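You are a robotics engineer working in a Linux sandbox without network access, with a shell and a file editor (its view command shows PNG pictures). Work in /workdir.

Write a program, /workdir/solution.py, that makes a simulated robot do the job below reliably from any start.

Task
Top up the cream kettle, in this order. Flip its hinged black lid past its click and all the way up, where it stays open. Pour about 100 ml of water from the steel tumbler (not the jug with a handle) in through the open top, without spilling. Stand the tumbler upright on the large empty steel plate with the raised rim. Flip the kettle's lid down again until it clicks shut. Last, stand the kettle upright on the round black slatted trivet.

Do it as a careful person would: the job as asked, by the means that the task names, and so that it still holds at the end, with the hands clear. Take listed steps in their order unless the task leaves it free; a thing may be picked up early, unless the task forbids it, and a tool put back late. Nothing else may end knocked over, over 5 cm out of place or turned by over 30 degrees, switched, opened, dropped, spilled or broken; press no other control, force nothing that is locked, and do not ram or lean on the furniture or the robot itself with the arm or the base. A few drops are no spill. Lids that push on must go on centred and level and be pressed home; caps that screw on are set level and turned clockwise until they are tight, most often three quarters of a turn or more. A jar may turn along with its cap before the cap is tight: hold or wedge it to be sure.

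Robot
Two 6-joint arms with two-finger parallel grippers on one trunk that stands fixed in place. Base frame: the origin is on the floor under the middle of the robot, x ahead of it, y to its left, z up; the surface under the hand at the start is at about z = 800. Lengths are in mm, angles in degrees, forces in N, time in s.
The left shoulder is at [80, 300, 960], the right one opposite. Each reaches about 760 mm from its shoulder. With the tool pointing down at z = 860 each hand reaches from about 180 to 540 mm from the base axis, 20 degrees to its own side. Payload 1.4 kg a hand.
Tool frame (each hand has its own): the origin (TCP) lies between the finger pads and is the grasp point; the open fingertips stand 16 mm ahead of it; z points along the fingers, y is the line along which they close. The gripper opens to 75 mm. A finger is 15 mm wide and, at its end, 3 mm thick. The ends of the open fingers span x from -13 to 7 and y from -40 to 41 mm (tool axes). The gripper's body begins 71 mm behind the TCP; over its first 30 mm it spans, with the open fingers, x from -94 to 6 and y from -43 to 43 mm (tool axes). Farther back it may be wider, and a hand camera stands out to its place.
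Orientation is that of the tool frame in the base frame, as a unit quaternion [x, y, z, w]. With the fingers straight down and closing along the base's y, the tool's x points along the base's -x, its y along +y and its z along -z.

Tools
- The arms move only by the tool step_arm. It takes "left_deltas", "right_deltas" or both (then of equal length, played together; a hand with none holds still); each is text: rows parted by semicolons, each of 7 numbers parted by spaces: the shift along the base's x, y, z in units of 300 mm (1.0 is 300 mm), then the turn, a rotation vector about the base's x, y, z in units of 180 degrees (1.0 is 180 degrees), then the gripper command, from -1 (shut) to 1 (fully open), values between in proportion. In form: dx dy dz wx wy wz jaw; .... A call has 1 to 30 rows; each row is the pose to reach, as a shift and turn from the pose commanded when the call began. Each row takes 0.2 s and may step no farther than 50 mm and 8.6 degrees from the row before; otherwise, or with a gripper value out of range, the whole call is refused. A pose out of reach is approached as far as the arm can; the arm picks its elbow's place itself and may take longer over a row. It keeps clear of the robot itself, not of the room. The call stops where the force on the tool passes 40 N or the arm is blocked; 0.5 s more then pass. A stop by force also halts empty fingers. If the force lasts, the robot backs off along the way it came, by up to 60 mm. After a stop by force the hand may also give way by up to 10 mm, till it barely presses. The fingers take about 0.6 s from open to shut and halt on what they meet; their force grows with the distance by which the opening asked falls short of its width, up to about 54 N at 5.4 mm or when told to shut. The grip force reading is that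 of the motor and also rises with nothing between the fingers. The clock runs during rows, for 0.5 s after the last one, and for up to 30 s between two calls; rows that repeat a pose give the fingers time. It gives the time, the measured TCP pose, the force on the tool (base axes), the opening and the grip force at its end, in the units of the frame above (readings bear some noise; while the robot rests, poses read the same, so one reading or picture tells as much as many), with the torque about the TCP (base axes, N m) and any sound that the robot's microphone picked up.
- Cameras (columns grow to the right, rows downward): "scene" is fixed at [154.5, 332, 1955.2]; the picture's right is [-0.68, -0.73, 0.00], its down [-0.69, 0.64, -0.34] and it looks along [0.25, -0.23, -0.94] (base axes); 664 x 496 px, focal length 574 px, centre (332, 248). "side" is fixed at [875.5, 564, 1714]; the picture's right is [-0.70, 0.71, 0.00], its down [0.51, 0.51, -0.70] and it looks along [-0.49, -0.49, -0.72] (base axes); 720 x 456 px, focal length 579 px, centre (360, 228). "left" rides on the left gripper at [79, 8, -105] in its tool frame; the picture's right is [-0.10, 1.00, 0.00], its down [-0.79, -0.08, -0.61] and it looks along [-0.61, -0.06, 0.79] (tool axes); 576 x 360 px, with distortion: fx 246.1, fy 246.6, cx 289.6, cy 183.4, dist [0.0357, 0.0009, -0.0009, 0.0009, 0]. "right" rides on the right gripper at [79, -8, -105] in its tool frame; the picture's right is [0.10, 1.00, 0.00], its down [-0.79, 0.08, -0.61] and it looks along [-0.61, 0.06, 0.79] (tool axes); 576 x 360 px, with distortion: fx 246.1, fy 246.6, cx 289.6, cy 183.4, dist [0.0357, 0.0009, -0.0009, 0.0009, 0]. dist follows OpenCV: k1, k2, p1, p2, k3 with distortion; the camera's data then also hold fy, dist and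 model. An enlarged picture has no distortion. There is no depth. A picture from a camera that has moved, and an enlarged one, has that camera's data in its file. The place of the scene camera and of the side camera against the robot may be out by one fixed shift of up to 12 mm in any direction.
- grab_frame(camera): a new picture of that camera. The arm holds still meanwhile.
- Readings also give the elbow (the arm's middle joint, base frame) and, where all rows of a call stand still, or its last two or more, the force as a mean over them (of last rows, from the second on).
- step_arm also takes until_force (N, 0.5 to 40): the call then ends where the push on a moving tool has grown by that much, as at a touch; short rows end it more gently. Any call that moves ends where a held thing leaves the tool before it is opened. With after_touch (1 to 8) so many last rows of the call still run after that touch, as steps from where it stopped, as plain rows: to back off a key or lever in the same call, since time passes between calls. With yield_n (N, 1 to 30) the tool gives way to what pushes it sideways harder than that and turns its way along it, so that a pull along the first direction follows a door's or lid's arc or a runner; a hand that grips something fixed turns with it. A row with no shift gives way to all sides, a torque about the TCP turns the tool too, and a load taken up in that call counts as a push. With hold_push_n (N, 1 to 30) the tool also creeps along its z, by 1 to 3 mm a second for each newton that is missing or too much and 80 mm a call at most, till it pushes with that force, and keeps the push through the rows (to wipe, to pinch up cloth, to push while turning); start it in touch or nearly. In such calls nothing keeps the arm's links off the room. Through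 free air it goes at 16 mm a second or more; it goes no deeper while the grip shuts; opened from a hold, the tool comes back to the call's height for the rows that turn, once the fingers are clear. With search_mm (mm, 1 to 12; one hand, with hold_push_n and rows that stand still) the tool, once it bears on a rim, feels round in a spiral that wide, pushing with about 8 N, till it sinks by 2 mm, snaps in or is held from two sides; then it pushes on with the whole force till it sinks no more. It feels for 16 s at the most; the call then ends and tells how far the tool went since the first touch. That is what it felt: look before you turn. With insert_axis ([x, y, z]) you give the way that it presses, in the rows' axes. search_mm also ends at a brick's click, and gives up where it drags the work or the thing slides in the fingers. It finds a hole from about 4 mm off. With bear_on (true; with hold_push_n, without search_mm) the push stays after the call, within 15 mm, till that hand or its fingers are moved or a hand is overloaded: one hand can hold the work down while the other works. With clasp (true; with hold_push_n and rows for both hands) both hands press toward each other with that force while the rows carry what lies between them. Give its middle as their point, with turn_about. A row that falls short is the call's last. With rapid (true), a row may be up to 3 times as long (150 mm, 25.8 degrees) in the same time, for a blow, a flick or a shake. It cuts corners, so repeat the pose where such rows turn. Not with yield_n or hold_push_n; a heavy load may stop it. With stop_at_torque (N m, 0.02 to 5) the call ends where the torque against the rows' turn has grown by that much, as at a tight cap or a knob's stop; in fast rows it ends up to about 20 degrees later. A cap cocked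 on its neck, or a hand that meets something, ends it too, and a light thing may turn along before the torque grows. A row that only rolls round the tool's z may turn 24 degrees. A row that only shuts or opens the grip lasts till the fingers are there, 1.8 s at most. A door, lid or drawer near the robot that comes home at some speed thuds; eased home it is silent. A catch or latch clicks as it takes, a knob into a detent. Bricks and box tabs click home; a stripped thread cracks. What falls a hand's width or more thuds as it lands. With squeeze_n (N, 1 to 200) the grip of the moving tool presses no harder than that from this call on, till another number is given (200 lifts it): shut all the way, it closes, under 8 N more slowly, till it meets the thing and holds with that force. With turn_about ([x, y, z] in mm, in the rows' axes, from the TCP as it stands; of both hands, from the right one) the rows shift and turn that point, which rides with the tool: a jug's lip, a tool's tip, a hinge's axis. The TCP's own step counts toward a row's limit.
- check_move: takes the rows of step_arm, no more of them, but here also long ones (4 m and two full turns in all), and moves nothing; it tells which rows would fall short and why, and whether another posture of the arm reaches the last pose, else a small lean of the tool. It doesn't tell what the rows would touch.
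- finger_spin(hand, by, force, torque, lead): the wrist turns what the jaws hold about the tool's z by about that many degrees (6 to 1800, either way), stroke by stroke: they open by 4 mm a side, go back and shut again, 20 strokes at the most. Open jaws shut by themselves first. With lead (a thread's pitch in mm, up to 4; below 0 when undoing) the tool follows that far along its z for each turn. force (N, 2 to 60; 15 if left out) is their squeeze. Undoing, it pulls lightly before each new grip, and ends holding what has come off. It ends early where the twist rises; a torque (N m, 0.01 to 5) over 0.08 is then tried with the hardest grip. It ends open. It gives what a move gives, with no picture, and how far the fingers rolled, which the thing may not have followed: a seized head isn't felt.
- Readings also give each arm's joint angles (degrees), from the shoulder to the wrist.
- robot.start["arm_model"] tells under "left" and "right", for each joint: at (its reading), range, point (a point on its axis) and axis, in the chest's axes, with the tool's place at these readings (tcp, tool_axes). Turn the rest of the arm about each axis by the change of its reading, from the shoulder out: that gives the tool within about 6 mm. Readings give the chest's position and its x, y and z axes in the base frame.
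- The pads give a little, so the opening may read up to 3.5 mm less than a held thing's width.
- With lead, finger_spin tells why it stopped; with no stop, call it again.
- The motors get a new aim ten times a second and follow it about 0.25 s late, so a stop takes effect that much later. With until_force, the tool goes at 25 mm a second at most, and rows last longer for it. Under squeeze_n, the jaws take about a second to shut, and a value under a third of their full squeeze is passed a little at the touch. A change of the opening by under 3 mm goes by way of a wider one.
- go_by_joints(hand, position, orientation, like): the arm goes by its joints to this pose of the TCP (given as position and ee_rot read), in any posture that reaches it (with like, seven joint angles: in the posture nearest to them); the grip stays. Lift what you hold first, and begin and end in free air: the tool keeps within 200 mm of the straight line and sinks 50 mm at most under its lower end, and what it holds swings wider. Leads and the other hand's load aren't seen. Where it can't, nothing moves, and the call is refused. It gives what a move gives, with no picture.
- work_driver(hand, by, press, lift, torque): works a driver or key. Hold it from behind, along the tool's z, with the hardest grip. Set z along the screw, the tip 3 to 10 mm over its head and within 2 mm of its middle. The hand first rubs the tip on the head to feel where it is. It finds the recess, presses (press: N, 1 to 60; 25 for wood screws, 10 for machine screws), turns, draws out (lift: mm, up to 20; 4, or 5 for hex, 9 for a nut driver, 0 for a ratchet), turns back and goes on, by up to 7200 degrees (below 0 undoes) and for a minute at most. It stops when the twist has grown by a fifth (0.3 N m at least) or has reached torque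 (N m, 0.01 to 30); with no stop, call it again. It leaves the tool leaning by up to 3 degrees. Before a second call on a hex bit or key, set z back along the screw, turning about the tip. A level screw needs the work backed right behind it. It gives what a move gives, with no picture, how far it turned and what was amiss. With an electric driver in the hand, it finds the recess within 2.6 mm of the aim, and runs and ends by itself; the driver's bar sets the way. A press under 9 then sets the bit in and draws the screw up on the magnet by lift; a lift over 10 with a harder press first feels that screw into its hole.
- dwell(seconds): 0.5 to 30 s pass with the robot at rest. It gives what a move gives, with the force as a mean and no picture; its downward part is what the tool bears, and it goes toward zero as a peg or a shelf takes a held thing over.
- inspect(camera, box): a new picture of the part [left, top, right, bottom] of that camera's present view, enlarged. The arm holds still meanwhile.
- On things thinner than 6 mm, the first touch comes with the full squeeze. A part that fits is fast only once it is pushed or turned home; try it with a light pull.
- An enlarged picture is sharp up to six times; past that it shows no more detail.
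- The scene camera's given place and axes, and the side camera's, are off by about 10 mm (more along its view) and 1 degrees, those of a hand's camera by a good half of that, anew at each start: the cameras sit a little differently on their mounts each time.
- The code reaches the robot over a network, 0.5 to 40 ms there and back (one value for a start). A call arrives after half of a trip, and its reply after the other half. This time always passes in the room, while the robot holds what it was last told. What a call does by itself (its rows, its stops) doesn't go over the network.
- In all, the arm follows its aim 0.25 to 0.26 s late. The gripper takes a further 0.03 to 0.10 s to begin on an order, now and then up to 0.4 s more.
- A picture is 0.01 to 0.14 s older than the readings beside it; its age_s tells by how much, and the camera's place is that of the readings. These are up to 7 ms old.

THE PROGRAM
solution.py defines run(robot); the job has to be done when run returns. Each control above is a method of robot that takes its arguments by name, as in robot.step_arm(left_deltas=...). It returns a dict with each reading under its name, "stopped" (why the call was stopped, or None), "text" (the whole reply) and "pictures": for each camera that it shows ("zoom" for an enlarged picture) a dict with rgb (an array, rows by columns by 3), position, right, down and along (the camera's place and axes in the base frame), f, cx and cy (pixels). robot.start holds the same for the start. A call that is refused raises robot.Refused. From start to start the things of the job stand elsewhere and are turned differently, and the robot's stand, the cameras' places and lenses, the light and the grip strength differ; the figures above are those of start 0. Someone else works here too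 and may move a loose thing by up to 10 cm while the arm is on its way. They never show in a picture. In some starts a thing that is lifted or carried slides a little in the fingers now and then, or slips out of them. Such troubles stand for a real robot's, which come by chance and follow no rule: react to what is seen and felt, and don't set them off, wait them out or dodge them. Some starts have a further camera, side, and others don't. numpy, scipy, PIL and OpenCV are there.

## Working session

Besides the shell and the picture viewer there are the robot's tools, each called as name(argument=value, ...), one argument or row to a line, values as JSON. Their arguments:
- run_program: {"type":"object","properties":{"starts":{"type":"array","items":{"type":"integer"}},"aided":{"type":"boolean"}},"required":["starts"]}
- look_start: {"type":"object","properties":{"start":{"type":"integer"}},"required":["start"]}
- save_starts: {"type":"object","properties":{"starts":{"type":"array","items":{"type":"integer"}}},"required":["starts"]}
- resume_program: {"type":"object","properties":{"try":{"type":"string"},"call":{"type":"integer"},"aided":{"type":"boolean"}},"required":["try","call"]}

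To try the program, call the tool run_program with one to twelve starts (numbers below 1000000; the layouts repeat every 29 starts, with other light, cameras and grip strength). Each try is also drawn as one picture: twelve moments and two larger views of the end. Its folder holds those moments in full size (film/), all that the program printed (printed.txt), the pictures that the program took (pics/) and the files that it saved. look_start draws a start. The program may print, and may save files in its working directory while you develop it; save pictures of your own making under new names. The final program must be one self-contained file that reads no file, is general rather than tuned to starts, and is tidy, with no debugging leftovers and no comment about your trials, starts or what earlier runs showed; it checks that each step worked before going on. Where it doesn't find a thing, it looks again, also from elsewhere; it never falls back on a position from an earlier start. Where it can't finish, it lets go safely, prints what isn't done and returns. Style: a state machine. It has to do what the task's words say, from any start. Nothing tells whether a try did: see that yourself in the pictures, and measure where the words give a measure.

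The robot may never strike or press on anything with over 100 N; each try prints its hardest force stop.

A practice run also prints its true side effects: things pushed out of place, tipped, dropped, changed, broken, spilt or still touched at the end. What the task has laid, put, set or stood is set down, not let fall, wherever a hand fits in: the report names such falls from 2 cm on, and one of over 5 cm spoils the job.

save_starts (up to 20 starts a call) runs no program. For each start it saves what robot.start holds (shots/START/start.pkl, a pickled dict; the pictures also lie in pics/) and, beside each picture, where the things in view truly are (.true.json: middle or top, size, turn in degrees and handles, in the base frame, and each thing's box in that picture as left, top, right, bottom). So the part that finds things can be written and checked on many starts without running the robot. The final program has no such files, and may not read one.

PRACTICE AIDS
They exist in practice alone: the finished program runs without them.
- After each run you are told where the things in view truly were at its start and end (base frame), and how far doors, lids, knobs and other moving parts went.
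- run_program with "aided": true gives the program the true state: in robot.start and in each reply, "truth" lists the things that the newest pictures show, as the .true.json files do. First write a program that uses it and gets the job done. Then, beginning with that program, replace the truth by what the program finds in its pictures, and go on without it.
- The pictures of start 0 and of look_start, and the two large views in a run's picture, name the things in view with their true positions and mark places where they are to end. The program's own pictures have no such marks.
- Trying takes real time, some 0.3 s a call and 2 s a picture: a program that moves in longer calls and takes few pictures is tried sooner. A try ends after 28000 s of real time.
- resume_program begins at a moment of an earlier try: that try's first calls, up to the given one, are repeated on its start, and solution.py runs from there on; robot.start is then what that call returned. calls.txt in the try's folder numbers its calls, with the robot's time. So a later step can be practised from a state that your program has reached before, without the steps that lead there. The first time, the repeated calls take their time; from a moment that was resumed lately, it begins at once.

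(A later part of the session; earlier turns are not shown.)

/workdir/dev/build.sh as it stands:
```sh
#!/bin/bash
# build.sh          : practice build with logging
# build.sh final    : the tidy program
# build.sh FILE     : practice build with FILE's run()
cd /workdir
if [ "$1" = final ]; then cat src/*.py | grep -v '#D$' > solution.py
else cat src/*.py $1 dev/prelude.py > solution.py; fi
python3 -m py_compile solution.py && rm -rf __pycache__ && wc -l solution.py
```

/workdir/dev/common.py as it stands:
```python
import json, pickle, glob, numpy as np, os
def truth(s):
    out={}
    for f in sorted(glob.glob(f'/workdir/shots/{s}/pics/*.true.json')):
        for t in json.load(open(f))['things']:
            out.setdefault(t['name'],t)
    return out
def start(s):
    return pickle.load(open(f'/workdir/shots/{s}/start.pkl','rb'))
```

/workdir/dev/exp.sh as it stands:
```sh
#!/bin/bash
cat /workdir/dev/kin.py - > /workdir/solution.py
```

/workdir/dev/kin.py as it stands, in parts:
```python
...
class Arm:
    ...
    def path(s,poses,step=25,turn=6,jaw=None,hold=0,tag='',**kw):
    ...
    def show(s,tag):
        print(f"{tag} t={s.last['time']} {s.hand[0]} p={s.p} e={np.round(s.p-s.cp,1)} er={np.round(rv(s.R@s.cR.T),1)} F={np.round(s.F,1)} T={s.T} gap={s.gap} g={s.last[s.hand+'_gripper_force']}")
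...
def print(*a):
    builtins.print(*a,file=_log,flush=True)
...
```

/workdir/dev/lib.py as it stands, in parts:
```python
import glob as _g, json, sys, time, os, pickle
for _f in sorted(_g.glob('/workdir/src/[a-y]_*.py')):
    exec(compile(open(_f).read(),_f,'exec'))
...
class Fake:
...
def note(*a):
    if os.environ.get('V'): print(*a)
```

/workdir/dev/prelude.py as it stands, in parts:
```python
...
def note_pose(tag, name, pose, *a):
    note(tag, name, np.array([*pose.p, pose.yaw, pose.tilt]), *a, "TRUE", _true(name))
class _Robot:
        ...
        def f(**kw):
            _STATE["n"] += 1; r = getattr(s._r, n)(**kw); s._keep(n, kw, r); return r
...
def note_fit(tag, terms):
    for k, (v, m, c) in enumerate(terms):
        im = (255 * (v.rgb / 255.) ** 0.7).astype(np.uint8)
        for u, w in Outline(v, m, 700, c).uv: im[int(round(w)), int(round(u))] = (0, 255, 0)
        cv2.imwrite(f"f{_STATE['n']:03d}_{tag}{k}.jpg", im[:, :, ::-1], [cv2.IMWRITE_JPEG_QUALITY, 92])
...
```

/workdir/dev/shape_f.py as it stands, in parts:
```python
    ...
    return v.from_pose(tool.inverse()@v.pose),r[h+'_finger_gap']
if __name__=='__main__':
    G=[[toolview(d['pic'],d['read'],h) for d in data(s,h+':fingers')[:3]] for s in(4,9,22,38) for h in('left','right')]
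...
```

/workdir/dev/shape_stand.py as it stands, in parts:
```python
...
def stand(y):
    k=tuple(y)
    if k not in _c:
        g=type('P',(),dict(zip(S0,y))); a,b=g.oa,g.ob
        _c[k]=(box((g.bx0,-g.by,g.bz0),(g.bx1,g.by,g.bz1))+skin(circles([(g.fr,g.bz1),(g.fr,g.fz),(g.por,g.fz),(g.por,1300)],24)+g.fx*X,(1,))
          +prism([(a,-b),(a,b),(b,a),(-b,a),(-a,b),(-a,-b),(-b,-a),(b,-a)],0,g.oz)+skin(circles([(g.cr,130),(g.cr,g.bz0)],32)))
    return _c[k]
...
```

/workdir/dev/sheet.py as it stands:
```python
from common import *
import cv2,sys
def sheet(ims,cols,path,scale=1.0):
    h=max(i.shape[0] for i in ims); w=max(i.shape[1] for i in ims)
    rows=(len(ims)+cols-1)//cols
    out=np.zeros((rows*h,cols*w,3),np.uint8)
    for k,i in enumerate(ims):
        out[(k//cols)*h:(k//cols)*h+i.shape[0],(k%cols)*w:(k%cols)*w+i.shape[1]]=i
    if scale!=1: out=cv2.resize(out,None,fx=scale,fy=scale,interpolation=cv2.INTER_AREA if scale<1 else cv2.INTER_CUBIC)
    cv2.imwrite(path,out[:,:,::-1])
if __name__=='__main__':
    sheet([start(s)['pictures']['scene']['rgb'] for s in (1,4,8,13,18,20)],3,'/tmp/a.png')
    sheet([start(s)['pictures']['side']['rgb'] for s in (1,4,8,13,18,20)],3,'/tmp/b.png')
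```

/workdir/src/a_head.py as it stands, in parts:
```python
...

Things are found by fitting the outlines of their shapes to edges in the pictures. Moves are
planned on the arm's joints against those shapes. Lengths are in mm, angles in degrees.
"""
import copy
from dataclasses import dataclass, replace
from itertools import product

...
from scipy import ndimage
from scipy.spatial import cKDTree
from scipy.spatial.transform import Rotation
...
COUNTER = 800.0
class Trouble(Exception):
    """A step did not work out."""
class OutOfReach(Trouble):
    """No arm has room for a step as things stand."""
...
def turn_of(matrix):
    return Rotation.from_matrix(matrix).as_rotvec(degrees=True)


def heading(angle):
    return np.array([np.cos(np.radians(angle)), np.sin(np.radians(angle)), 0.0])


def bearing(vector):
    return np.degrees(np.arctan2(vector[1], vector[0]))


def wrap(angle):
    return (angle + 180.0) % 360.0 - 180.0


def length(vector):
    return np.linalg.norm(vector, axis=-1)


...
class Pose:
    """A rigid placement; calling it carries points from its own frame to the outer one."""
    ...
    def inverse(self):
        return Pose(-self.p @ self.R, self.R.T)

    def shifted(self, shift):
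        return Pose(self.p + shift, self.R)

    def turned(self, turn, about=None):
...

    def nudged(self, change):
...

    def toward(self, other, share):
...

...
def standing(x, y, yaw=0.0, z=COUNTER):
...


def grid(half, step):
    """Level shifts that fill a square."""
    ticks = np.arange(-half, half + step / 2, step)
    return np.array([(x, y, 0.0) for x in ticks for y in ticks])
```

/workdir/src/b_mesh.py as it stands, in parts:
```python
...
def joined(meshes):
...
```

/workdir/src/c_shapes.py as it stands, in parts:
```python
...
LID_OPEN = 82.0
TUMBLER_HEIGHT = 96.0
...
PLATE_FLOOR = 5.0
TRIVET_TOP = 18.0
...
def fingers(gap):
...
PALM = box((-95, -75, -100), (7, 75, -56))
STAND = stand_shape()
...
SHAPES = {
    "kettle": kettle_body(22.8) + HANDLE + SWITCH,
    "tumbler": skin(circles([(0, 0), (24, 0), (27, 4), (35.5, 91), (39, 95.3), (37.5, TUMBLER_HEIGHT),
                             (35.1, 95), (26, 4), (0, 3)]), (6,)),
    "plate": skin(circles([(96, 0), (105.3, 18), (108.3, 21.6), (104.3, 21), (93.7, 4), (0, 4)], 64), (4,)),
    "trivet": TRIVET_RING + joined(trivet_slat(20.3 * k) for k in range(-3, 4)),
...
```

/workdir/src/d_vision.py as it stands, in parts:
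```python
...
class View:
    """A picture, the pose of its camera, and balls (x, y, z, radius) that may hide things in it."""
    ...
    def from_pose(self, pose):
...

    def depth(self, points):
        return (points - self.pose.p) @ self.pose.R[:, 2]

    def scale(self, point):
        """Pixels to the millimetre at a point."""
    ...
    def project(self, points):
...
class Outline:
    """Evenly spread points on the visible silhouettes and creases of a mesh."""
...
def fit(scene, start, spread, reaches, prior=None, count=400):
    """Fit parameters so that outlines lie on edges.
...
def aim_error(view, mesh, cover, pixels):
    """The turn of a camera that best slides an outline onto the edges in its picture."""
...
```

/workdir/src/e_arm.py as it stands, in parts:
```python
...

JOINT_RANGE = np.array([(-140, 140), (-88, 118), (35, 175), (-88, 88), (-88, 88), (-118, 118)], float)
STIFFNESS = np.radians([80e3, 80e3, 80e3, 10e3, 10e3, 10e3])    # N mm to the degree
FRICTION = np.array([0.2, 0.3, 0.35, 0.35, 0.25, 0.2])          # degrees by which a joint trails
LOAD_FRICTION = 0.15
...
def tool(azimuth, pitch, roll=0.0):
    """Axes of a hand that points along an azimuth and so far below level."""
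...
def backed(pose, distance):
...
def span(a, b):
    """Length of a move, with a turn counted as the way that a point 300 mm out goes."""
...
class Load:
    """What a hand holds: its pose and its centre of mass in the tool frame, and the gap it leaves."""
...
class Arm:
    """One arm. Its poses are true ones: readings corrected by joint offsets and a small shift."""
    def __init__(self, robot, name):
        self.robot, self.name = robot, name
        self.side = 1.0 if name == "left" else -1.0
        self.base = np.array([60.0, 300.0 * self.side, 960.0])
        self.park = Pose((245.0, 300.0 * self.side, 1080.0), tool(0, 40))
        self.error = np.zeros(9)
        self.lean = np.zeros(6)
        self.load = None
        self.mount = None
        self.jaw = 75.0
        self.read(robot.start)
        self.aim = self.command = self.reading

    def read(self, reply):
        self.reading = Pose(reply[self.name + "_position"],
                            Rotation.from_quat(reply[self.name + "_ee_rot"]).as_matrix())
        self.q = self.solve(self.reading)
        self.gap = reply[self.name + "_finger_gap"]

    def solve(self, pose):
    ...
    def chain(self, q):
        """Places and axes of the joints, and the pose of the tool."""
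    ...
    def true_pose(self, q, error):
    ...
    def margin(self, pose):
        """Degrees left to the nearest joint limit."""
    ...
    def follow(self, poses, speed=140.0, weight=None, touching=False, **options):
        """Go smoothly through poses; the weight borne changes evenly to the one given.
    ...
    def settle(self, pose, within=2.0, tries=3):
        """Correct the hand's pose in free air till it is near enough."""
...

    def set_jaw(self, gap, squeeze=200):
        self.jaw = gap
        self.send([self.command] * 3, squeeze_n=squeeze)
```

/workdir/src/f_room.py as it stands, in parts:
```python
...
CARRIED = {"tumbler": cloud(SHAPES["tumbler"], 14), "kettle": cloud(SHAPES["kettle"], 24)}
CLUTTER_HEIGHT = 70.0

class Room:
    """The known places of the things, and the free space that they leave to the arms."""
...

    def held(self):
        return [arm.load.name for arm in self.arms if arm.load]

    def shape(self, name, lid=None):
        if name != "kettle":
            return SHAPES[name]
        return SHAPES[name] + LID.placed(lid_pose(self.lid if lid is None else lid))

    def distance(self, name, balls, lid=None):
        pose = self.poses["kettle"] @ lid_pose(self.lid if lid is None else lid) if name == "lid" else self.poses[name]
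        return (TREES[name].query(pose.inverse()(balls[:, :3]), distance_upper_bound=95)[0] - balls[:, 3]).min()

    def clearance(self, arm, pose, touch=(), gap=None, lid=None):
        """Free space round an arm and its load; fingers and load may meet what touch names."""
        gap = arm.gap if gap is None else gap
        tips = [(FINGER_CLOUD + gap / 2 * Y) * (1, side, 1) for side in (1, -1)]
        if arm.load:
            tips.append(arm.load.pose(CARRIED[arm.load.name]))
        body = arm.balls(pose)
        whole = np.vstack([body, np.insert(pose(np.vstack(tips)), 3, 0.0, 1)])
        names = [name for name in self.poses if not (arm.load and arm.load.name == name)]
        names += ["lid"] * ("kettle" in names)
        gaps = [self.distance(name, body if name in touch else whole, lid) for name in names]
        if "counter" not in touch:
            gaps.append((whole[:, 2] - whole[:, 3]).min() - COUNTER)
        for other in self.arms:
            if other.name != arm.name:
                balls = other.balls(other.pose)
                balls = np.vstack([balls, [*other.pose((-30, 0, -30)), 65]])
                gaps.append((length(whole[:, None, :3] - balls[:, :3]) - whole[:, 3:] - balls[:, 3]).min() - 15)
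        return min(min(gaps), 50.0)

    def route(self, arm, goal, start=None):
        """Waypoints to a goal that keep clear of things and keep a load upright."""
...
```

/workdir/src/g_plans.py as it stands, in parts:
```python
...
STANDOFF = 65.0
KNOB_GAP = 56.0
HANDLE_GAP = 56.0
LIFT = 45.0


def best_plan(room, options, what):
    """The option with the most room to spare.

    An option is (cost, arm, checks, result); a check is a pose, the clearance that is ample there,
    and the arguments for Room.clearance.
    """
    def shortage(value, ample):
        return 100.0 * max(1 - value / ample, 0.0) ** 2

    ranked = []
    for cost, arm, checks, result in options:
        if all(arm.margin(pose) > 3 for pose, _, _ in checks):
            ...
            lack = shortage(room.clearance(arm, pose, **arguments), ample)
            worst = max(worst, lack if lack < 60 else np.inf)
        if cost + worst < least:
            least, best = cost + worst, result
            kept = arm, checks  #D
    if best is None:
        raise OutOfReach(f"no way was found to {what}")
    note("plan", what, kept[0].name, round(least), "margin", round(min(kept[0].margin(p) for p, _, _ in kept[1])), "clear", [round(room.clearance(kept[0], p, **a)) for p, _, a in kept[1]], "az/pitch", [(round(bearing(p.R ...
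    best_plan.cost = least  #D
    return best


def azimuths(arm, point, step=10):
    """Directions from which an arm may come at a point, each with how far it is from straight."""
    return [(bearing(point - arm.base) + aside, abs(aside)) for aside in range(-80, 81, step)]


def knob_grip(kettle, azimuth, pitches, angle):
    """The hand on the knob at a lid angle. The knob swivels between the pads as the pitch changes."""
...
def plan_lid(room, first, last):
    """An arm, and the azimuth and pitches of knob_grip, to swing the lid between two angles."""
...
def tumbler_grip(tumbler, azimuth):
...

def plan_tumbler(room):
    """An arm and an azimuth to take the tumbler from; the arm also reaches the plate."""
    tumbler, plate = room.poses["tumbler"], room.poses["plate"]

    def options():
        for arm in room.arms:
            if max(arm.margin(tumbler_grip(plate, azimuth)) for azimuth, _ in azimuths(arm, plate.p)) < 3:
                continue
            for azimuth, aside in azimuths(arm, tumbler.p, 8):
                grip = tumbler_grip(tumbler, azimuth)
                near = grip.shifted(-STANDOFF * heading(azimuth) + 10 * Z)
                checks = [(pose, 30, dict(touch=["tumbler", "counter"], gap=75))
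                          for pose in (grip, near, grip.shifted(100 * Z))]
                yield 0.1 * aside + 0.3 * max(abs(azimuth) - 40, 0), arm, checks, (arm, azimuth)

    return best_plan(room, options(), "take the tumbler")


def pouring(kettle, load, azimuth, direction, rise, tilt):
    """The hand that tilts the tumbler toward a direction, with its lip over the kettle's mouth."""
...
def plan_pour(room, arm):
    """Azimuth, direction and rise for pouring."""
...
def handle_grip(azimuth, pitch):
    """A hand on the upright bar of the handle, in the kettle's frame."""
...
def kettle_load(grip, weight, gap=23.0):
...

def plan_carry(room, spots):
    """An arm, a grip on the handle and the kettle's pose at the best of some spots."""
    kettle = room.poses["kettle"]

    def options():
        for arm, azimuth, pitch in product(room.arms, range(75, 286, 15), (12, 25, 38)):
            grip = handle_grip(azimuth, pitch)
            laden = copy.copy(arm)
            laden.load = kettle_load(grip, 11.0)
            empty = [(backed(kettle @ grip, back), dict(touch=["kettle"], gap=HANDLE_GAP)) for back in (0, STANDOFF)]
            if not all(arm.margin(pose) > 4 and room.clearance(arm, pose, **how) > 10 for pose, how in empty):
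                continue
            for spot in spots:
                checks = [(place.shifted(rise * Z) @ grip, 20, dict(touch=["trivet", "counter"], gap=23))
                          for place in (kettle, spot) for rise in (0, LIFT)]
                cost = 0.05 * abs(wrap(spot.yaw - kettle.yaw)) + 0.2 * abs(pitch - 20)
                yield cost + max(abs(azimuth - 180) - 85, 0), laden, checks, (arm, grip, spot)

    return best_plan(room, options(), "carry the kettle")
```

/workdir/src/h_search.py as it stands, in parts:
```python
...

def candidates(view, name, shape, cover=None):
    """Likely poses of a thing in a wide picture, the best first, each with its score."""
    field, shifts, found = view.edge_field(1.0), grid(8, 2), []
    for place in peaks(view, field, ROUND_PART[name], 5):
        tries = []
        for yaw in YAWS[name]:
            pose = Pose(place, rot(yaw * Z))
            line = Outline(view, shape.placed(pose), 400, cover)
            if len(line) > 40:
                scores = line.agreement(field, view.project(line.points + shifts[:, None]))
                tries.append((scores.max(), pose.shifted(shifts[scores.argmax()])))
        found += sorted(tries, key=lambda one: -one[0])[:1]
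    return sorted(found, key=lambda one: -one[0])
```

```bash
cd /workdir && sed -i 's/tries.append((scores.max(), pose/tries.append((scores.max() * len(line) \/ (len(line) + 60), pose/' src/h_search.py && sed -i 's/(35, 175)/(25, 175)/; s/^FRICTION = np.array(\[.*\])  */FRICTION = np.array([0.25, 0.35, 0.42, 0.42, 0.3, 0.25])        /' src/e_arm.py && cat > src/i_eyes.py <<'E'
class Eyes:
    """Keeps the room's picture of the things, and the arms' errors, true to what the cameras show."""

    SURE = 0.5      # share of an outline that lies on edges when the thing is really there

    def __init__(self, robot, room):
        self.robot, self.room = robot, room
        self.frames = {name: View(picture) for name, picture in robot.start["pictures"].items()}
        self.scene = self.frames["scene"].pose

    def picture(self, camera, pose, points=None, balls=()):
        """A new view from a camera that stands at pose, enlarged round some points."""
        frame = self.frames[camera].from_pose(pose)
        if points is None:
            return View(self.robot.grab_frame(camera=camera)["pictures"][camera], balls).from_pose(pose)
        uv = np.clip(frame.project(points), 0, frame.size)
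        pad = 25 * frame.scale(points.mean(0))
        half = np.clip(((np.ptp(uv, axis=0) / 2 + pad) / frame.size).max(), 1 / 12, 1 / 2) * frame.size
        middle = np.clip((uv.min(0) + uv.max(0)) / 2, half, frame.size - half)
        corners = [int(round(value)) for value in (*(middle - half), *(middle + half))]
        return View(self.robot.inspect(camera=camera, box=corners)["pictures"]["zoom"], balls).from_pose(pose)

    def look(self, points=None, arm=None):
        """A view from overhead, or from an arm's camera."""
        balls = np.vstack([other.balls(other.pose) for other in self.room.arms if other is not arm]) + (0, 0, 0, 6)
        if arm:
            return self.picture(arm.name, arm.pose @ arm.mount, points, balls)
        return self.picture("scene", self.scene, points, balls)

    def cover(self, *names):
        """All that may hide the things named."""
        room = self.room
        return joined([(fingers(arm.gap) + PALM).placed(arm.pose) for arm in room.arms]
                      + [room.placed(name) for name in room.poses if name not in names])

    def survey(self):
        """Find all things, and the overhead camera's true pose from them and the robot's own stand."""
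        given, spread = self.frames["scene"].pose, [3, 3, 3, 0.6, 0.6, 0.6]
        wide = self.look().from_pose(given)
        error, _ = fit(lambda x: [(wide.from_pose(given.nudged(x)), STAND, None)],
                       [0, 0, 0, *aim_error(wide, STAND, None, 24)], spread, (12, 8, 5, 3), np.zeros(6), 800)
        self.scene = given.nudged(error)
        self.room.poses.clear()
        views = {name: self.find(name, wide=wide.from_pose(self.scene)) for name in SHAPES}
        views = {name: view for name, view in views.items() if view}
        found = dict(self.room.poses)
        parts = {name: (self.room.shape(name), self.cover(name)) for name in views}

        def poses(x):
            return {name: slid(found[name], x[6 + 3 * k:]) for k, name in enumerate(views)}

        def scene(x):
            camera = given.nudged(x)
            return [(wide.from_pose(camera), STAND, None)] + [
                (views[name].from_pose(camera), parts[name][0].placed(pose), parts[name][1])
                for name, pose in poses(x).items()]

        x, support = fit(scene, [*error] + [0, 0, 0] * len(views), spread + [20, 20, 5] * len(views),
                         (3, 2, 1.5, 1, 1), np.zeros(6 + 3 * len(views)), 800)
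        self.scene = given.nudged(x)
        self.room.poses.update(poses(x))
        note("survey", x[:6], support * 100); [note_pose("  ", n, p) for n, p in self.room.poses.items()]  #D

    def measure(self, name, pose, arm=None):
        """Fit a standing thing near a pose. Gives the view, the pose, its support and the share in view."""
        shape, cover = self.room.shape(name), self.cover(name)
        view = self.look(pose(shape.points), arm)
        x, support = fit(lambda x: [(view, shape.placed(slid(pose, x)), cover)], np.zeros(3), (8, 8, 4),
                         (8, 5, 3, 2, 1.5, 1.2), count=600)
        placed = shape.placed(slid(pose, x))
        share = len(Outline(view, placed, 200, cover)) / max(len(Outline(view.unhidden(), placed, 200, border=-1000)), 1)
        note_pose("measure", name, slid(pose, x), "sup", support[0], "share", share); note_fit(name, [(view, placed, cover)])  #D
        return view, slid(pose, x), support[0], share

    def find(self, name, arm=None, wide=None):
        """Search for a thing. Gives the close view that shows it, if there is one."""
        for score, pose in candidates(wide or self.look(arm=arm), name, self.room.shape(name), self.cover(name))[:3]:
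            note("candidate", name, score)  #D
            view, pose, support, share = self.measure(name, self.room.resting(name, pose), arm)
            if support > self.SURE and share > 0.25:
                self.room.poses[name] = pose
                return view
        return None

    def check(self, name):
        """See whether a thing is where it was, else search for it. Tells whether its place is known."""
        if name in self.room.poses:
            _, pose, support, share = self.measure(name, self.room.poses[name])
            if share < 0.15:
                return True
            if support > self.SURE:
                self.room.poses[name] = pose
                return True
        return self.find(name) is not None

    def calibrate_mount(self, arm):
        """Find where a hand's camera sits, from the outlines of the fingers."""
        given = arm.first_reading.inverse() @ self.frames[arm.name].pose
        shots = []
        for gap in (20, 75):
            arm.set_jaw(gap)
            shots.append((self.picture(arm.name, given, fingers(75).points), fingers(arm.gap)))
        x, support = fit(lambda x: [(view.from_pose(given.nudged(x)), shape, PALM) for view, shape in shots],
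                         np.zeros(6), [3.5] * 3 + [0.25] * 3, (8, 6, 5, 4, 3, 2, 1.5, 1, 0.7, 0.5))
        note("mount", arm.name, x, support * 100); note_fit("mount", [(view.from_pose(given.nudged(x)), shape, PALM) for view, shape in shots[1:]])  #D
        if support.min() < self.SURE:
            raise Trouble(f"the {arm.name} camera does not show the fingers clearly")
        arm.mount = given.nudged(x)

    def fit_arm(self, arm, shots, names, spread, prior):
        """Fit an arm's error to views of known things; a shot is a view and the joints it was taken at."""
        shape, hand = joined(self.room.placed(name) for name in names), fingers(arm.gap) + PALM
        others = [self.room.placed(name) for name in self.room.poses if name not in names]

        def scene(error):
            poses = [arm.true_pose(q, error) for _, q in shots]
            return [(view.from_pose(pose @ arm.mount), shape, joined([hand.placed(pose)] + others))
                    for (view, _), pose in zip(shots, poses)]

        error, support = fit(scene, arm.error, spread, (8, 6, 4, 3, 2, 1.5, 1.2), prior, 500 * len(names))
        note("fit_arm", arm.name, names, error, support * 100); note_fit("arm", scene(error))  #D
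        return error, support

    def calibrate_joints(self, arm, shots):
        """Find an arm's joint offsets from views of the things in several postures."""
        kettle, seen = self.room.placed("kettle"), []
        for view, q in shots:
            hand = (fingers(arm.gap) + PALM).placed(arm.true_pose(q, arm.error))
            turn, support = fit(lambda x: [(view.from_pose(view.pose.turned(x)), kettle,
                                            hand.placed(Pose().turned(x, view.pose.p)))],
                                aim_error(view, kettle, hand, 42), (4, 4, 4), (10, 8, 6, 4), np.zeros(3))
            seen.append((q, view.pose.turned(turn), support[0]))
        middle = kettle.points.mean(0)

        def misses(offsets):
            error, rows = np.append(offsets, np.zeros(3)), [offsets / 4]
            for q, camera, support in seen:
                hand = arm.true_pose(q, error)
                rows += [support * turn_of((hand @ arm.mount).R @ camera.R.T) / 1.5,
                         support * ((hand @ arm.mount).inverse()(middle) - camera.inverse()(middle)) / (3, 3, 12),
                         (hand.p - arm.chain(q)[2].p) / 15]
            return np.concatenate(rows)

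        arm.error = np.append(least_squares(misses, np.zeros(6), loss="soft_l1").x, np.zeros(3))
        note("rough", arm.error, [round(s[2], 2) for s in seen])  #D
        for names in (["kettle"], list(self.room.poses)):
            arm.error, support = self.fit_arm(arm, shots, names, [0.8] * 6 + [1.0] * 3, np.zeros(9))
        if np.median(support) < 0.4:
            arm.error = np.zeros(9)
            raise Trouble(f"the {arm.name} camera does not show the things where they should be")
        arm.offsets = arm.error

    def sight(self, arm, name):
        """Trim an arm's error by a close look at the thing that it is about to take."""
        view = self.look(self.room.placed(name).points, arm)
        error, support = self.fit_arm(arm, [(view, arm.q)], [name], [0.03] * 6 + [2.0] * 3, arm.offsets)
        if support[0] < 0.35 or length(error[6:] - arm.offsets[6:]) > 20:
            raise Trouble(f"the {name} is not where it was")
        arm.error = error

    def see_load(self, arm):
        """Find how a thing lies in the hand, from overhead and from the hand's own camera."""
        load, hand = arm.load, arm.pose
        shape, cover = self.room.shape(load.name), self.cover(load.name)
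        pose = hand @ load.pose
        views = [self.look(pose(shape.points)), self.look(pose(shape.points), arm)]

        def lying(x):
            return pose.turned(x[3:6], hand.p).shifted(x[:3])

        def scene(x):
            placed = shape.placed(lying(x))
            return [(views[0].from_pose(self.scene.shifted(x[6:])), placed, cover), (views[1], placed, cover)]

        x, support = fit(scene, np.zeros(9), [4, 4, 4, 3, 3, 3, 1, 1, 1], (10, 8, 6, 4, 3, 2, 1.5, 1.2), count=600)
        note_pose("see_load", load.name, lying(x), x, support * 100); note_fit("load", scene(x))  #D
        if support.max() < 0.4:
            raise Trouble(f"the {load.name} is not seen in the hand")
        load.pose = hand.inverse() @ lying(x)
        arm.error = arm.error - np.append(np.zeros(6), x[6:])


E
python3 - <<'E'
def sub(f,*pairs):
    p='/workdir/src/'+f; s=open(p).read()
    for a,b in zip(pairs[::2],pairs[1::2]):
        assert s.count(a)==1,(f,a,s.count(a)); s=s.replace(a,b)
    open(p,'w').write(s)
open('/workdir/dev/ed.py','w').write('''def sub(f,*pairs):
    p='/workdir/src/'+f; s=open(p).read()
    for a,b in zip(pairs[::2],pairs[1::2]):
        assert s.count(a)==1,(f,a,s.count(a)); s=s.replace(a,b)
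    open(p,'w').write(s)
def cut(f,a,b,new):
    p='/workdir/src/'+f; s=open(p).read(); i=s.index(a); j=s.index(b,i+1) if b else len(s)
    open(p,'w').write(s[:i]+new+s[j:])
''')
import sys; sys.path.insert(0,'/workdir/dev')
from ed import *
sub('a_head.py','from scipy.spatial import cKD','from scipy.optimize import least_squares\nfrom scipy.spatial import cKD',
 'def grid(','''def slid(pose, change):
    """A standing pose after a shift along x and y and a turn about z."""
    return pose.shifted((change[0], change[1], 0.0)).turned(change[2] * Z)


def grid(''')
sub('d_vision.py','    def depth(self','''    def unhidden(self):
        other = copy.copy(self)
        other.balls = self.balls[:0]
        return other

    def depth(self''')
sub('e_arm.py','        self.mount = None\n','        self.mount = self.offsets = None\n','self.aim = self.command = self.reading','self.aim = self.command = self.first_reading = self.reading',
'    def set_jaw(','''    def weigh(self):
        """Take the load's weight from how far the joints have given."""
        sag = self.sag(self.q, 1.0)
        sag = sag + self.lean * LOAD_FRICTION * np.abs(sag)
        given = self.solve(self.command) - self.q - self.lean * FRICTION
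        self.load.weight = max(given @ sag / (sag @ sag), 0.0)
        note("weigh", self.load.weight)  #D

    def set_jaw(''')
cut('f_room.py','    def held(','    def shape(','')
sub('f_room.py','    def distance(','''    def placed(self, name):
        for arm in self.arms:
            if arm.load and arm.load.name == name:
                return self.shape(name).placed(arm.pose @ arm.load.pose)
        return self.shape(name).placed(self.poses[name])

    def resting(self, name, pose):
        """A thing's pose, set upright on what lies under it."""
        base, height, reach = BASES.get(name, (None, 0.0, 0.0))
        on_base = base in self.poses and length((pose.p - self.poses[base].p)[:2]) < reach
        return standing(pose.p[0], pose.p[1], pose.yaw, COUNTER + height * on_base)

    def distance(''','CLUTTER_HEIGHT = 70.0','BASES = {"tumbler": ("plate", PLATE_FLOOR, 75.0), "kettle": ("trivet", TRIVET_TOP, 75.0)}')
cut('g_plans.py','def plan_carry',None,'''def handle_costs(room, spot):
    """For each grip that can take the kettle up from a spot or set it down there, how tight it is."""
    trial, costs = room.with_kettle(spot), {}
    for arm, azimuth, pitch in product(room.arms, range(75, 286, 15), (12, 25)):
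        grip = handle_grip(azimuth, pitch)
        laden = arm.holding(kettle_load(grip, KETTLE_WEIGHT))
        on, near, up = spot @ grip, backed(spot @ grip, STANDOFF), spot.shifted(LIFT * Z) @ grip
        if arm.margin(on) > 3 and (margin := min(arm.margin(near), laden.margin(on), laden.margin(up))) > 3:
            free = min(*(trial.clearance(arm, pose, ["kettle"], HANDLE_GAP) for pose in (on, near)),
                       trial.clearance(laden, on, ["counter"] + ["trivet"] * int(spot.p[2] > COUNTER), 23))
            if free > 8:
                costs[arm, azimuth, pitch] = shortage(margin, 20) + shortage(free, 20) + max(abs(azimuth - 180) - 80, 0)
    return costs


def plan_carry(room, goals, stops):
    """The next carry (arm, grip, spot) on the cheapest way to one of the (spot, cost) goals.

    Where one grip will not do, the kettle is set down at some of the stops and taken anew.
    """
    spots = [room.poses["kettle"]] + [spot for spot, _ in goals] + stops
    grips = lru_cache(None)(lambda k: handle_costs(room, spots[k]))
    queue, done, order = [(0.0, 0, 0, None)], set(), count(1)
    while queue:
        cost, _, here, first = heapq.heappop(queue)
        if 1 <= here <= len(goals):
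            note("plan carry", first[0].name, round(cost), round(bearing(first[1].R[:, 2])), round(first[1].tilt - 90), first[2].p, round(first[2].yaw), "goal", spots[here].p, round(spots[here].yaw))  #D
            return first
        if here in done:
            continue
        done.add(here)
        for there in range(1, len(spots)):
            if there > len(goals) and queue and queue[0][0] < cost + REGRIP_COST and queue[0][2] <= len(goals):
                break
            turn = abs(wrap(spots[there].yaw - spots[here].yaw))
            shared = {key: value + grips(there)[key] for key, value in grips(here).items()
                      if turn <= 150 and key in grips(there)}
            if shared:
                arm, azimuth, pitch = key = min(shared, key=shared.get)
                price = shared[key] + 0.05 * turn + (goals[there - 1][1] if there <= len(goals) else REGRIP_COST)
                heapq.heappush(queue, (cost + price, next(order), there,
                                       first or (arm, handle_grip(azimuth, pitch), spots[there])))
    raise OutOfReach("no way was found to carry the kettle")


def kettle_stops(room):
    """Poses of the kettle at its own place, and at places nearer to the robot between the other things."""
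    x, y, _ = room.poses["kettle"].p
    front = min(x, room.poses["plate"].p[0], room.poses["trivet"].p[0])
    nearer = max(x - 90, front)
    places = {(round(x), round(y))} | {(round(nearer), round(y + aside)) for aside in (0, -60, 60)}
    return [standing(*place, yaw) for place in sorted(places) for yaw in range(0, 360, 20)]


def work_cost(room, spot, pourer):
    """How tight it is to work the lid and to pour, with the kettle at a spot."""
    trial = room.with_kettle(spot)
    trial.lid = LID_OPEN
    try:
        return plan_lid(trial, 0, LID_OPEN)[0] + plan_pour(trial, pourer.holding(tumbler_load(TUMBLER_WEIGHT)))[0]
    except OutOfReach:
        return np.inf


''')
sub('g_plans.py','''    def shortage(value, ample):
        return 100.0 * max(1 - value / ample, 0.0) ** 2

''','','def best_plan(','''def shortage(value, ample):
    return 100.0 * max(1 - value / ample, 0.0) ** 2


def best_plan(''','    best_plan.cost = least  #D\n    return best','    return least, best','LIFT = 45.0\n','LIFT = 45.0\nKETTLE_WEIGHT = 10.0\nTUMBLER_WEIGHT = 2.2\nREGRIP_COST = 50.0\n',
'def plan_tumbler(','''def tumbler_load(weight, grip=None, gap=68.0):
    held = (grip or tumbler_grip(Pose(), 0)).inverse()
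    return Load("tumbler", held, held(38 * Z), gap, weight)


def plan_tumbler(''')
sub('f_room.py','    def shape(','''    def with_kettle(self, pose):
        other = copy.copy(self)
        other.poses = {**self.poses, "kettle": pose}
        return other

    def shape(''','gaps = [self.distance(name, body if name in touch else whole, lid) for name in names]','''gaps = [self.distance(name, body if name in touch else whole, lid) for name in names
                if not (name == "tumbler" and name in touch)]''')
sub('e_arm.py','    def read(self','''    def holding(self, load):
        """This arm as it would be with a load, for planning."""
        other = copy.copy(self)
        other.load, other.gap = load, load.gap
        return other

    def read(self''')
sub('a_head.py','import copy\n','import copy\nimport heapq\n','from itertools import product','from functools import lru_cache\nfrom itertools import count, product')
E
cat > dev/cover.py <<'E'
from lib import *
def setup(s):
    rng=np.random.default_rng(s)
    st=start(s%29); T=truth(s%29); arms=[Arm(Fake(st),n) for n in('left','right')]
    for a in arms: a.q=a.solve(a.park)
    room=Room(arms); room.poses={n:true_pose(T,n) for n in SHAPES}
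    if s>=29: room.poses['kettle']=standing(*room.poses['kettle'].p[:2],rng.uniform(-180,180))
    return room,arms
if __name__=='__main__':
  for s in map(int,sys.argv[1:]):
    room,arms=setup(s); K=room.poses['kettle']; t0=time.time()
    print(s,K.p[:2],' '.join('%d:%.0f'%(y,work_cost(room,standing(*K.p[:2],y),arms[0])) for y in range(-160,80,15)).replace('inf','-'),'%.0fs'%(time.time()-t0))
E
cd dev; export OMP_NUM_THREADS=1; (python3 cover.py 0 1 3 20 > /tmp/c1 2>&1 & python3 cover.py 5 19 25 8 > /tmp/c2 2>&1; wait; cat /tmp/c1 /tmp/c2)
```

```text
0 [506.  -29.5] -160:- -145:- -130:57 -115:12 -100:5 -85:4 -70:4 -55:4 -40:7 -25:65 -10:- 5:- 20:79 35:10 50:40 65:- 7s
1 [620.2 -83.1] -160:- -145:- -130:- -115:- -100:- -85:- -70:- -55:- -40:- -25:- -10:- 5:- 20:- 35:- 50:- 65:- 4s
3 [539.9  58.4] -160:- -145:- -130:- -115:12 -100:6 -85:4 -70:3 -55:4 -40:8 -25:- -10:- 5:- 20:- 35:31 50:10 65:24 7s
20 [ 571.2 -155.1] -160:- -145:- -130:- -115:- -100:- -85:- -70:- -55:- -40:- -25:- -10:- 5:- 20:- 35:- 50:- 65:- 4s
5 [ 548.9 -127.8] -160:- -145:- -130:- -115:- -100:- -85:- -70:- -55:- -40:- -25:- -10:- 5:- 20:- 35:- 50:- 65:- 4s
19 [457.1 -20.7] -160:89 -145:41 -130:8 -115:4 -100:5 -85:4 -70:4 -55:5 -40:6 -25:35 -10:- 5:- 20:44 35:10 50:9 65:33 8s
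25 [528.   31.4] -160:- -145:- -130:62 -115:9 -100:5 -85:4 -70:3 -55:4 -40:7 -25:50 -10:- 5:- 20:- 35:15 50:9 65:36 7s
8 [ 515.1 -100.9] -160:- -145:- -130:- -115:- -100:29 -85:10 -70:7 -55:8 -40:18 -25:- -10:- 5:- 20:- 35:- 50:- 65:- 5s
```

```bash
cd /workdir && cat > src/j_water.py <<'E'
# ---------------------------------------------------------------- water

PORTION = 100.0


def water_volume(level, tilt=0.0):
    """Millilitres in the tumbler when, so tilted, the water stands at a level on its low side."""
    z = np.arange(3.25, TUMBLER_HEIGHT, 0.5)
    r = inner_radius(z)
    reach = (inner_radius(level) + (z - level) / max(np.tan(np.radians(tilt)), 0.007)) / r
    angle = np.arccos(np.clip(reach, -1, 1))
    return np.sum(r ** 2 * (angle - np.sin(angle) * np.cos(angle))) * 0.5 / 1000


def inner_radius(z):
    return np.interp(z, (4, 95), (26.0, 35.1))


def tilt_keeping(volume):
    """The tilt at which so much water just stays in the tumbler."""
    tilts = np.arange(96.0, 0, -2)
    return np.interp(volume, [water_volume(TUMBLER_HEIGHT, tilt) for tilt in tilts], tilts)


E
cat > src/k_job.py <<'E'
# ---------------------------------------------------------------- the job

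class Job:
    """A state machine: each state is a method that does one step, checks it and gives the next state."""

    def __init__(self, robot):
        self.robot = robot
        self.arms = [Arm(robot, name) for name in ("left", "right")]
        self.room = Room(self.arms)
        self.eyes = Eyes(robot, self.room)
        self.arm = self.arms[0]
        self.kettle_weight = KETTLE_WEIGHT
        self.spot = None
        self.poured = False

    def run(self):
        state = self.survey
        while state:
            note("=====", state.__name__)  #D
            state = state()

    # moves that the states share

    def travel(self, arm, goal, speed=180.0):
        arm.follow(self.room.route(arm, goal), speed)

    def park(self):
        for arm in self.arms:
            if span(arm.pose, arm.park) > 60:
                self.travel(arm, arm.park)

    def reach(self, arm, name, near, grip, gap):
        """Bring the open fingers round a thing, after a close look at it."""
        self.arm, arm.jaw = arm, 75.0
        self.travel(arm, near)
        arm.settle(near, 4)
        self.eyes.sight(arm, name)
        arm.jaw = gap
        arm.follow([near.toward(grip, 0.3)], 60)
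        arm.settle(near.toward(grip, 0.3))
        arm.follow([grip], 50)
        arm.settle(grip, tries=2)
        if length(arm.pose.p - grip.p) > 8:
            raise Trouble(f"the fingers did not get round the {name}")

    def lift(self, arm, load, weight, height):
        arm.load = load
        raised = arm.pose.shifted(height * Z)
        arm.follow([raised], 45, weight=weight)
        arm.weigh()
        arm.settle(raised, 4)

    def set_down(self, arm, spot):
        """Lower a load on to a spot till it stands, and let go."""
        name, down = arm.load.name, spot @ arm.load.pose.inverse()
        arm.follow([down.shifted(14 * Z)], 50)
        arm.settle(down.shifted(14 * Z), 3)
        arm.follow([down], 25)
        for depth in (6, 14, 22, 30):
            arm.follow([down.shifted(-depth * Z)], 25, weight=0.0, touching=True)
            if arm.pose.p[2] - arm.aim.p[2] > 4:
                break
        note_pose("set down", name, arm.pose @ arm.load.pose)  #D
        self.room.poses[name] = self.room.resting(name, arm.pose @ arm.load.pose)
        arm.load = None
        arm.set_jaw(75.0 if name == "tumbler" else HANDLE_GAP)
        arm.follow([drawn_back(arm.pose)], 70)

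    def swing_lid(self, first, last):
        _, (arm, *how) = plan_lid(self.room, first, np.clip(last, 0, LID_OPEN))
        kettle = self.room.poses["kettle"]
        way = [knob_grip(kettle, *how, angle) for angle in np.linspace(first, last, 15)]
        self.reach(arm, "kettle", backed(way[0], STANDOFF), way[0], KNOB_GAP)
        arm.set_jaw(0, squeeze=20)
        arm.follow(way[1:], 70)
        note_pose("swung", "kettle", kettle)  #D
        arm.set_jaw(KNOB_GAP)
        self.room.lid = np.clip(last, 0, LID_OPEN)
        arm.follow([backed(arm.pose, STANDOFF)], 80)

    # states

    def survey(self):
        for arm in self.arms:
            arm.follow([arm.pose.shifted(110 * Z), arm.park], 180)
        self.eyes.survey()
        return self.calibrate

    def calibrate(self):
        kettle = self.room.poses["kettle"].p
        for arm in self.arms:
            self.eyes.calibrate_mount(arm)
            shots = []
            for aside, pitch, roll in ((-30, 46, 45), (0, 62, 0), (22, 50, -45)):
                azimuth = bearing(kettle - arm.base) + aside * arm.side
                pose = Pose(kettle - 240 * heading(azimuth) + 260 * Z, tool(azimuth, pitch, roll * arm.side))
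                if arm.margin(pose) > 3:
                    self.travel(arm, pose)
                    shots.append((self.eyes.look(arm=arm), arm.q))
            self.eyes.calibrate_joints(arm, shots)
            self.park()
        return self.open_lid

    def open_lid(self):
        self.swing_lid(0, LID_OPEN + 3)
        self.park()
        self.eyes.check("kettle")
        return self.take_tumbler

    def take_tumbler(self):
        self.eyes.check("tumbler")
        _, (arm, azimuth) = plan_tumbler(self.room)
        tumbler = self.room.poses["tumbler"]
        grip = tumbler_grip(tumbler, azimuth)
        self.reach(arm, "tumbler", drawn_back(grip), grip, 75.0)
        note_pose("reached", "tumbler", tumbler)  #D
        arm.set_jaw(0, squeeze=30)
        note_pose("gripped", "tumbler", tumbler)  #D
        self.lift(arm, tumbler_load(0.0, tumbler.inverse() @ grip, arm.gap), TUMBLER_WEIGHT, 40)
        self.eyes.see_load(arm)
        return self.pour

    def pour(self):
        arm = self.arm
        _, how = plan_pour(self.room, arm)

        def tilted(tilt):
            return pouring(self.room.poses["kettle"], arm.load, *how, tilt)

        self.travel(arm, tilted(25), 110)
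        self.eyes.see_load(arm)
        arm.follow([tilted(35)], 60)
        arm.settle(tilted(35))
        arm.follow([tilted(tilt) for tilt in np.linspace(35, 65, 6)], 35)
        self.robot.dwell(seconds=2)
        self.eyes.see_load(arm)
        arm.follow([tilted(tilt) for tilt in np.linspace(65, 25, 6)], 90)
        return self.place_tumbler

    def place_tumbler(self):
        arm = self.arm
        self.eyes.check("plate")
        plate = self.room.poses["plate"].p
        turn = bearing(arm.load.pose.R[2])
        spots = [standing(*plate[:2], azimuth - turn, COUNTER + PLATE_FLOOR) for azimuth, _ in azimuths(arm, plate)]
        spot = max(spots, key=lambda s: min(arm.margin(s @ arm.load.pose.inverse()), arm.margin(drawn_back(s @ arm.load.pose.inverse())), 20) - 0.05 * abs(wrap(s.yaw + turn)))
        self.travel(arm, spot.shifted(45 * Z) @ arm.load.pose.inverse(), 130)
        self.eyes.see_load(arm)
        self.set_down(arm, spot)
        self.park()
        self.eyes.check("tumbler")
        return self.shut_lid

    def shut_lid(self):
        self.eyes.check("kettle")
        self.swing_lid(LID_OPEN, -12)
        self.park()
        return self.take_kettle

    def take_kettle(self):
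        self.eyes.check("kettle")
        self.eyes.check("trivet")
        trivet = self.room.poses["trivet"].p
        goals = [(standing(*trivet[:2], yaw, COUNTER + TRIVET_TOP), 0.0) for yaw in range(0, 360, 20)]
        arm, grip, self.spot = plan_carry(self.room, goals, kettle_stops(self.room))
        pose = self.room.poses["kettle"] @ grip
        self.reach(arm, "kettle", drawn_back(pose), pose, HANDLE_GAP)
        arm.set_jaw(0)
        self.lift(arm, kettle_load(grip, 0.0, arm.gap), self.kettle_weight, LIFT)
        self.eyes.see_load(arm)
        return self.place_kettle

    def place_kettle(self):
        arm = self.arm
        above = self.spot.shifted(LIFT * Z - (self.spot.p[2] - COUNTER) * Z)
        arm.follow([above @ arm.load.pose.inverse()], 90)
        self.eyes.see_load(arm)
        self.set_down(arm, self.spot)
        self.park()
        self.eyes.check("kettle")


def run(robot):
    Job(robot).run()
E
cd dev && python3 - <<'E'
from ed import *
sub('g_plans.py','def azimuths(','''def drawn_back(pose):
    """A hand's pose after it has drawn back, nearly level, from a thing that stands."""
    return pose.shifted(-STANDOFF * heading(bearing(pose.R[:, 2])) + 10 * Z)


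def azimuths(''','''                near = grip.shifted(-STANDOFF * heading(azimuth) + 10 * Z)
''','','(grip, near, grip.shifted','(grip, drawn_back(grip), grip.shifted','backed(spot @ grip, STANDOFF), spot','drawn_back(spot @ grip), spot')
E
./build.sh
```

```text
1437 solution.py
```

run_program(
  starts=[24],
  aided=true,
)

```text
start 24: the program crashed; ended at 17 s after 11 calls; force stops 0; side effects: none; picture: runs/010_start24/film.png
truly, at the start (base frame, mm): kettle lid middle [521.0, 17.0, 999.0], turned to -0.0 degrees (shut 0.0, open 82.0); steel tumbler middle [542.0, 171.0, 848.0], turned -22.0 degrees; kettle middle [520.0, -11.0, 898.0], turned -90.0 degrees; rimmed steel plate middle [450.0, 414.0, 811.0], turned -87.0 degrees; trivet middle [480.0, -210.0, 809.0], turned -90.0 degrees; kitchen scale tare button middle [629.0, -270.0, 819.0], slid to -0.0 (shut 0.0, open 2.0); spoon middle [632.0, 345.0, 809.0], turned -88.0 degrees; kettle switch middle [423.0, -35.0, 822.0], turned to -0.0 degrees (shut 0.0, open 14.0); school tiffin box lid middle [685.0, 175.0, 852.0], turned -90.0 degrees; school tiffin box middle [685.0, 175.0, 828.0], turned -90.0 degrees; kitchen scale middle [715.0, -215.0, 809.0], turned -90.0 degrees; noodle saucepan middle [699.0, 432.0, 846.0], turned -87.0 degrees; fork middle [748.0, 315.0, 811.0], turned -90.0 degrees; masala cup middle [805.0, 375.0, 811.0], turned -90.0 degrees; checked dish cloth middle [714.0, -7.0, 802.0], its own corners [[610.0, 95.0, 804.0], [612.0, -111.0, 801.0], [819.0, -107.0, 801.0], [815.0, 95.0, 801.0]], 100% lying open
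truly, at the end (base frame, mm): kettle lid middle [521.0, 17.0, 999.0], turned to -0.0 degrees (shut 0.0, open 82.0); steel tumbler middle [542.0, 171.0, 848.0], turned -22.0 degrees; kettle middle [520.0, -11.0, 898.0], turned -90.0 degrees; rimmed steel plate middle [450.0, 414.0, 811.0], turned -87.0 degrees; trivet middle [480.0, -210.0, 809.0], turned -90.0 degrees; kettle switch middle [423.0, -35.0, 822.0], turned to -0.0 degrees (shut 0.0, open 14.0)
truly, parts that move: kettle lid turns from 0 (shut) to 82 (open) degrees: -0 at the start, -0 to -0 on the way, -0 at the end; kitchen scale tare button slides from 0 (shut) to 2 (open) mm: -0 at the start, -0 to -0 on the way, -0 at the end; kettle switch turns from 0 (shut) to 14 (open) degrees: -0 at the start, -0 to -0 on the way, -0 at the end
Traceback (most recent call last):
  File "solution.py", line 1436, in run
    try: _run(_Robot(robot))
         ~~~~^^^^^^^^^^^^^^^
  File "solution.py", line 1391, in run
    Job(robot).run()
    ~~~~~~~~~~~~~~^^
  File "solution.py", line 1227, in run
    state = state()
  File "solution.py", line 1299, in calibrate
    self.eyes.calibrate_mount(arm)
    ~~~~~~~~~~~~~~~~~~~~~~~~~^^^^^
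  File "solution.py", line 1108, in calibrate_mount
    raise Trouble(f"the {arm.name} camera does not show the fingers clearly")
<run_path>.Trouble: the left camera does not show the fingers clearly
```

```bash
cd /workdir && cut -c1-210 runs/010_start24/log.txt | sed 's/  */ /g'
```

```text
[0 0s] ===== survey
[1 4s] mv l [ 244.3 299.7 1080.4] e [-0.7 -0.3 0.4] [-0. -0.4 0.1] F [-0.3 -1.3 2.2] gap 75.1 w 
[2 7s] mv r [ 243.6 -299.8 1080. ] e [-1.4 0.2 0. ] [ 0.3 -0.1 -0. ] F [-0.2 0.6 2.3] gap 75.1 w 
[3 7s] candidate kettle 0.45
[4 7s] measure kettle [525.7 15.4 800. -90.1 0. ] sup 0.59 share 1.0 TRUE [520. 16.8 800. -90. 0. -0. ]
[4 7s] candidate tumbler 0.68
[5 7s] measure tumbler [549. 170.6 800. 0.1 0. ] sup 0.98 share 1.0 TRUE [542. 171. 800. -22. 0.]
[5 7s] candidate plate 0.58
[6 7s] measure plate [457.4 419.9 800. -0.3 0. ] sup 0.69 share 1.0 TRUE [450. 414. 800. -87. 0.]
[6 7s] candidate trivet 0.62
[7 7s] measure trivet [ 484.9 -213.6 800. 89.9 0. ] sup 0.84 share 0.97 TRUE [ 480. -210. 800. -90. 0.]
[7 7s] survey [ -7.6 4.3 -23.3 0.3 0.9 -0.4] [88.1 72. 96.9 91.3 94.6]
[7 7s] kettle [520.9 18.2 800. -90.3 0. ] TRUE [520. 16.8 800. -90. 0. -0. ]
[7 7s] tumbler [542.7 170.5 800. 0.8 0. ] TRUE [542. 171. 800. -22. 0.]
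[7 7s] plate [450.8 413.8 800. 0. 0. ] TRUE [450. 414. 800. -87. 0.]
[7 7s] trivet [ 480.3 -210.5 800. 89.9 0. ] TRUE [ 480. -210. 800. -90. 0.]
[7 7s] ===== calibrate
[8 15s] mv l [ 244.3 299.5 1080. ] e [-0.7 -0.5 -0. ] [ 0.1 -0.3 0. ] F [ 0.6 -0.2 -0.9] gap 20.4 w 
[10 17s] mv l [ 244.3 299.8 1080. ] e [-0.7 -0.2 0. ] [ 0. -0.3 -0. ] F [-0.7 -1.2 0.1] gap 75.1 w 
[11 17s] mount left [-4.2 1.5 7. 0.1 0.1 -0. ] [ 5. 31.5]
[11 17s] END cpu 6.59
```

```bash
cd /workdir && wc -l src/* | tail -12 | tr '\n' ' ' && cd dev && python3 - <<'E'
from lib import *
d='../runs/010_start24/'
sheet([cv2.imread(d+f)[:,:,::-1] for f in ('pics/009_zoom.png','f011_mount0.jpg')],2,'/tmp/a.png')
E
```

```text
  115 src/a_head.py    90 src/b_mesh.py    75 src/c_shapes.py   190 src/d_vision.py   197 src/e_arm.py    97 src/f_room.py   198 src/g_plans.py    39 src/h_search.py   182 src/i_eyes.py    24 src/j_water.py   184 src/k_job.py  1391 total [ WARN:0@0.406] global loadsave.cpp:275 findDecoder imread_('../runs/010_start24/pics/009_zoom.png'): can't open/read file: check file path/integrity
Traceback (most recent call last):
  File "<stdin>", line 3, in <module>
TypeError: 'NoneType' object is not subscriptable
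```

View /tmp/a.png

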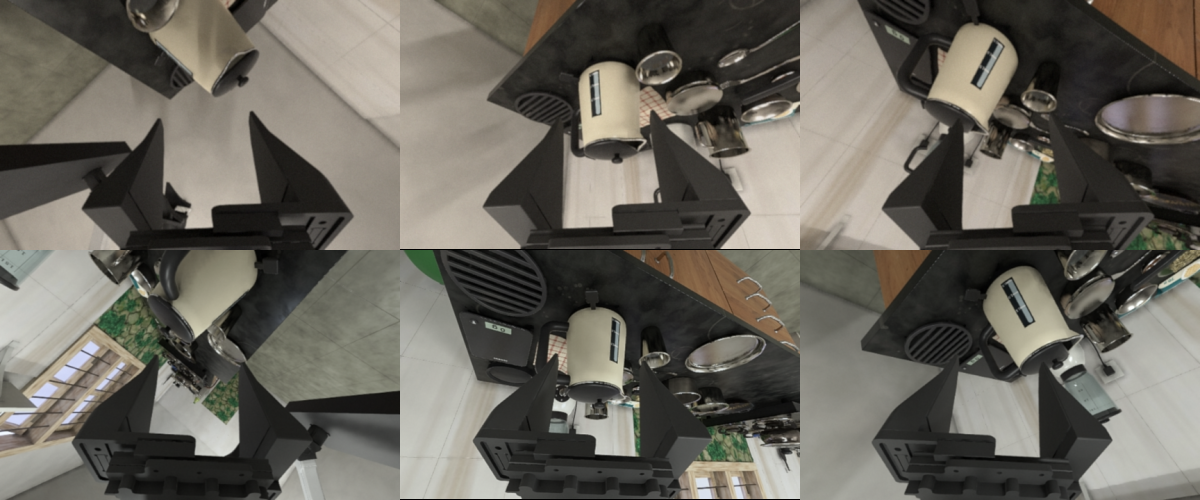

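```bash
cd /workdir && ls runs/010_start24/pics | grep png | tr '\n' ' '; cut -c1-80 runs/010_start24/calls.txt | tail -5; cat > dev/show.py <<'E'
import sys,glob,cv2
from sheet import sheet
# show.py RUN cols scale pattern...
run=sorted(glob.glob(f'/workdir/runs/{sys.argv[1]}'))
fs=[f for r in run for p in sys.argv[4:] for f in sorted(glob.glob(f'{r}/{p}'))]
print(*[f.split('/')[-1] for f in fs])
sheet([cv2.imread(f)[:,:,::-1] for f in fs],int(sys.argv[2]),'/tmp/a.png',float(sys.argv[3]))
E
cd dev; python3 show.py 010_start24 2 0.9 'pics/010_zoom.png' 'f011*'
```

```text
000_left.png 000_right.png 000_scene.png 000_side.png 004_scene.png 005_zoom.png 006_zoom.png 007_zoom.png 008_zoom.png 011_zoom.png 013_zoom.png 7 12.9 s inspect
8 15.1 s step_arm
9 15.2 s inspect
10 16.7 s step_arm
11 16.7 s inspect
f011_mount0.jpg
```

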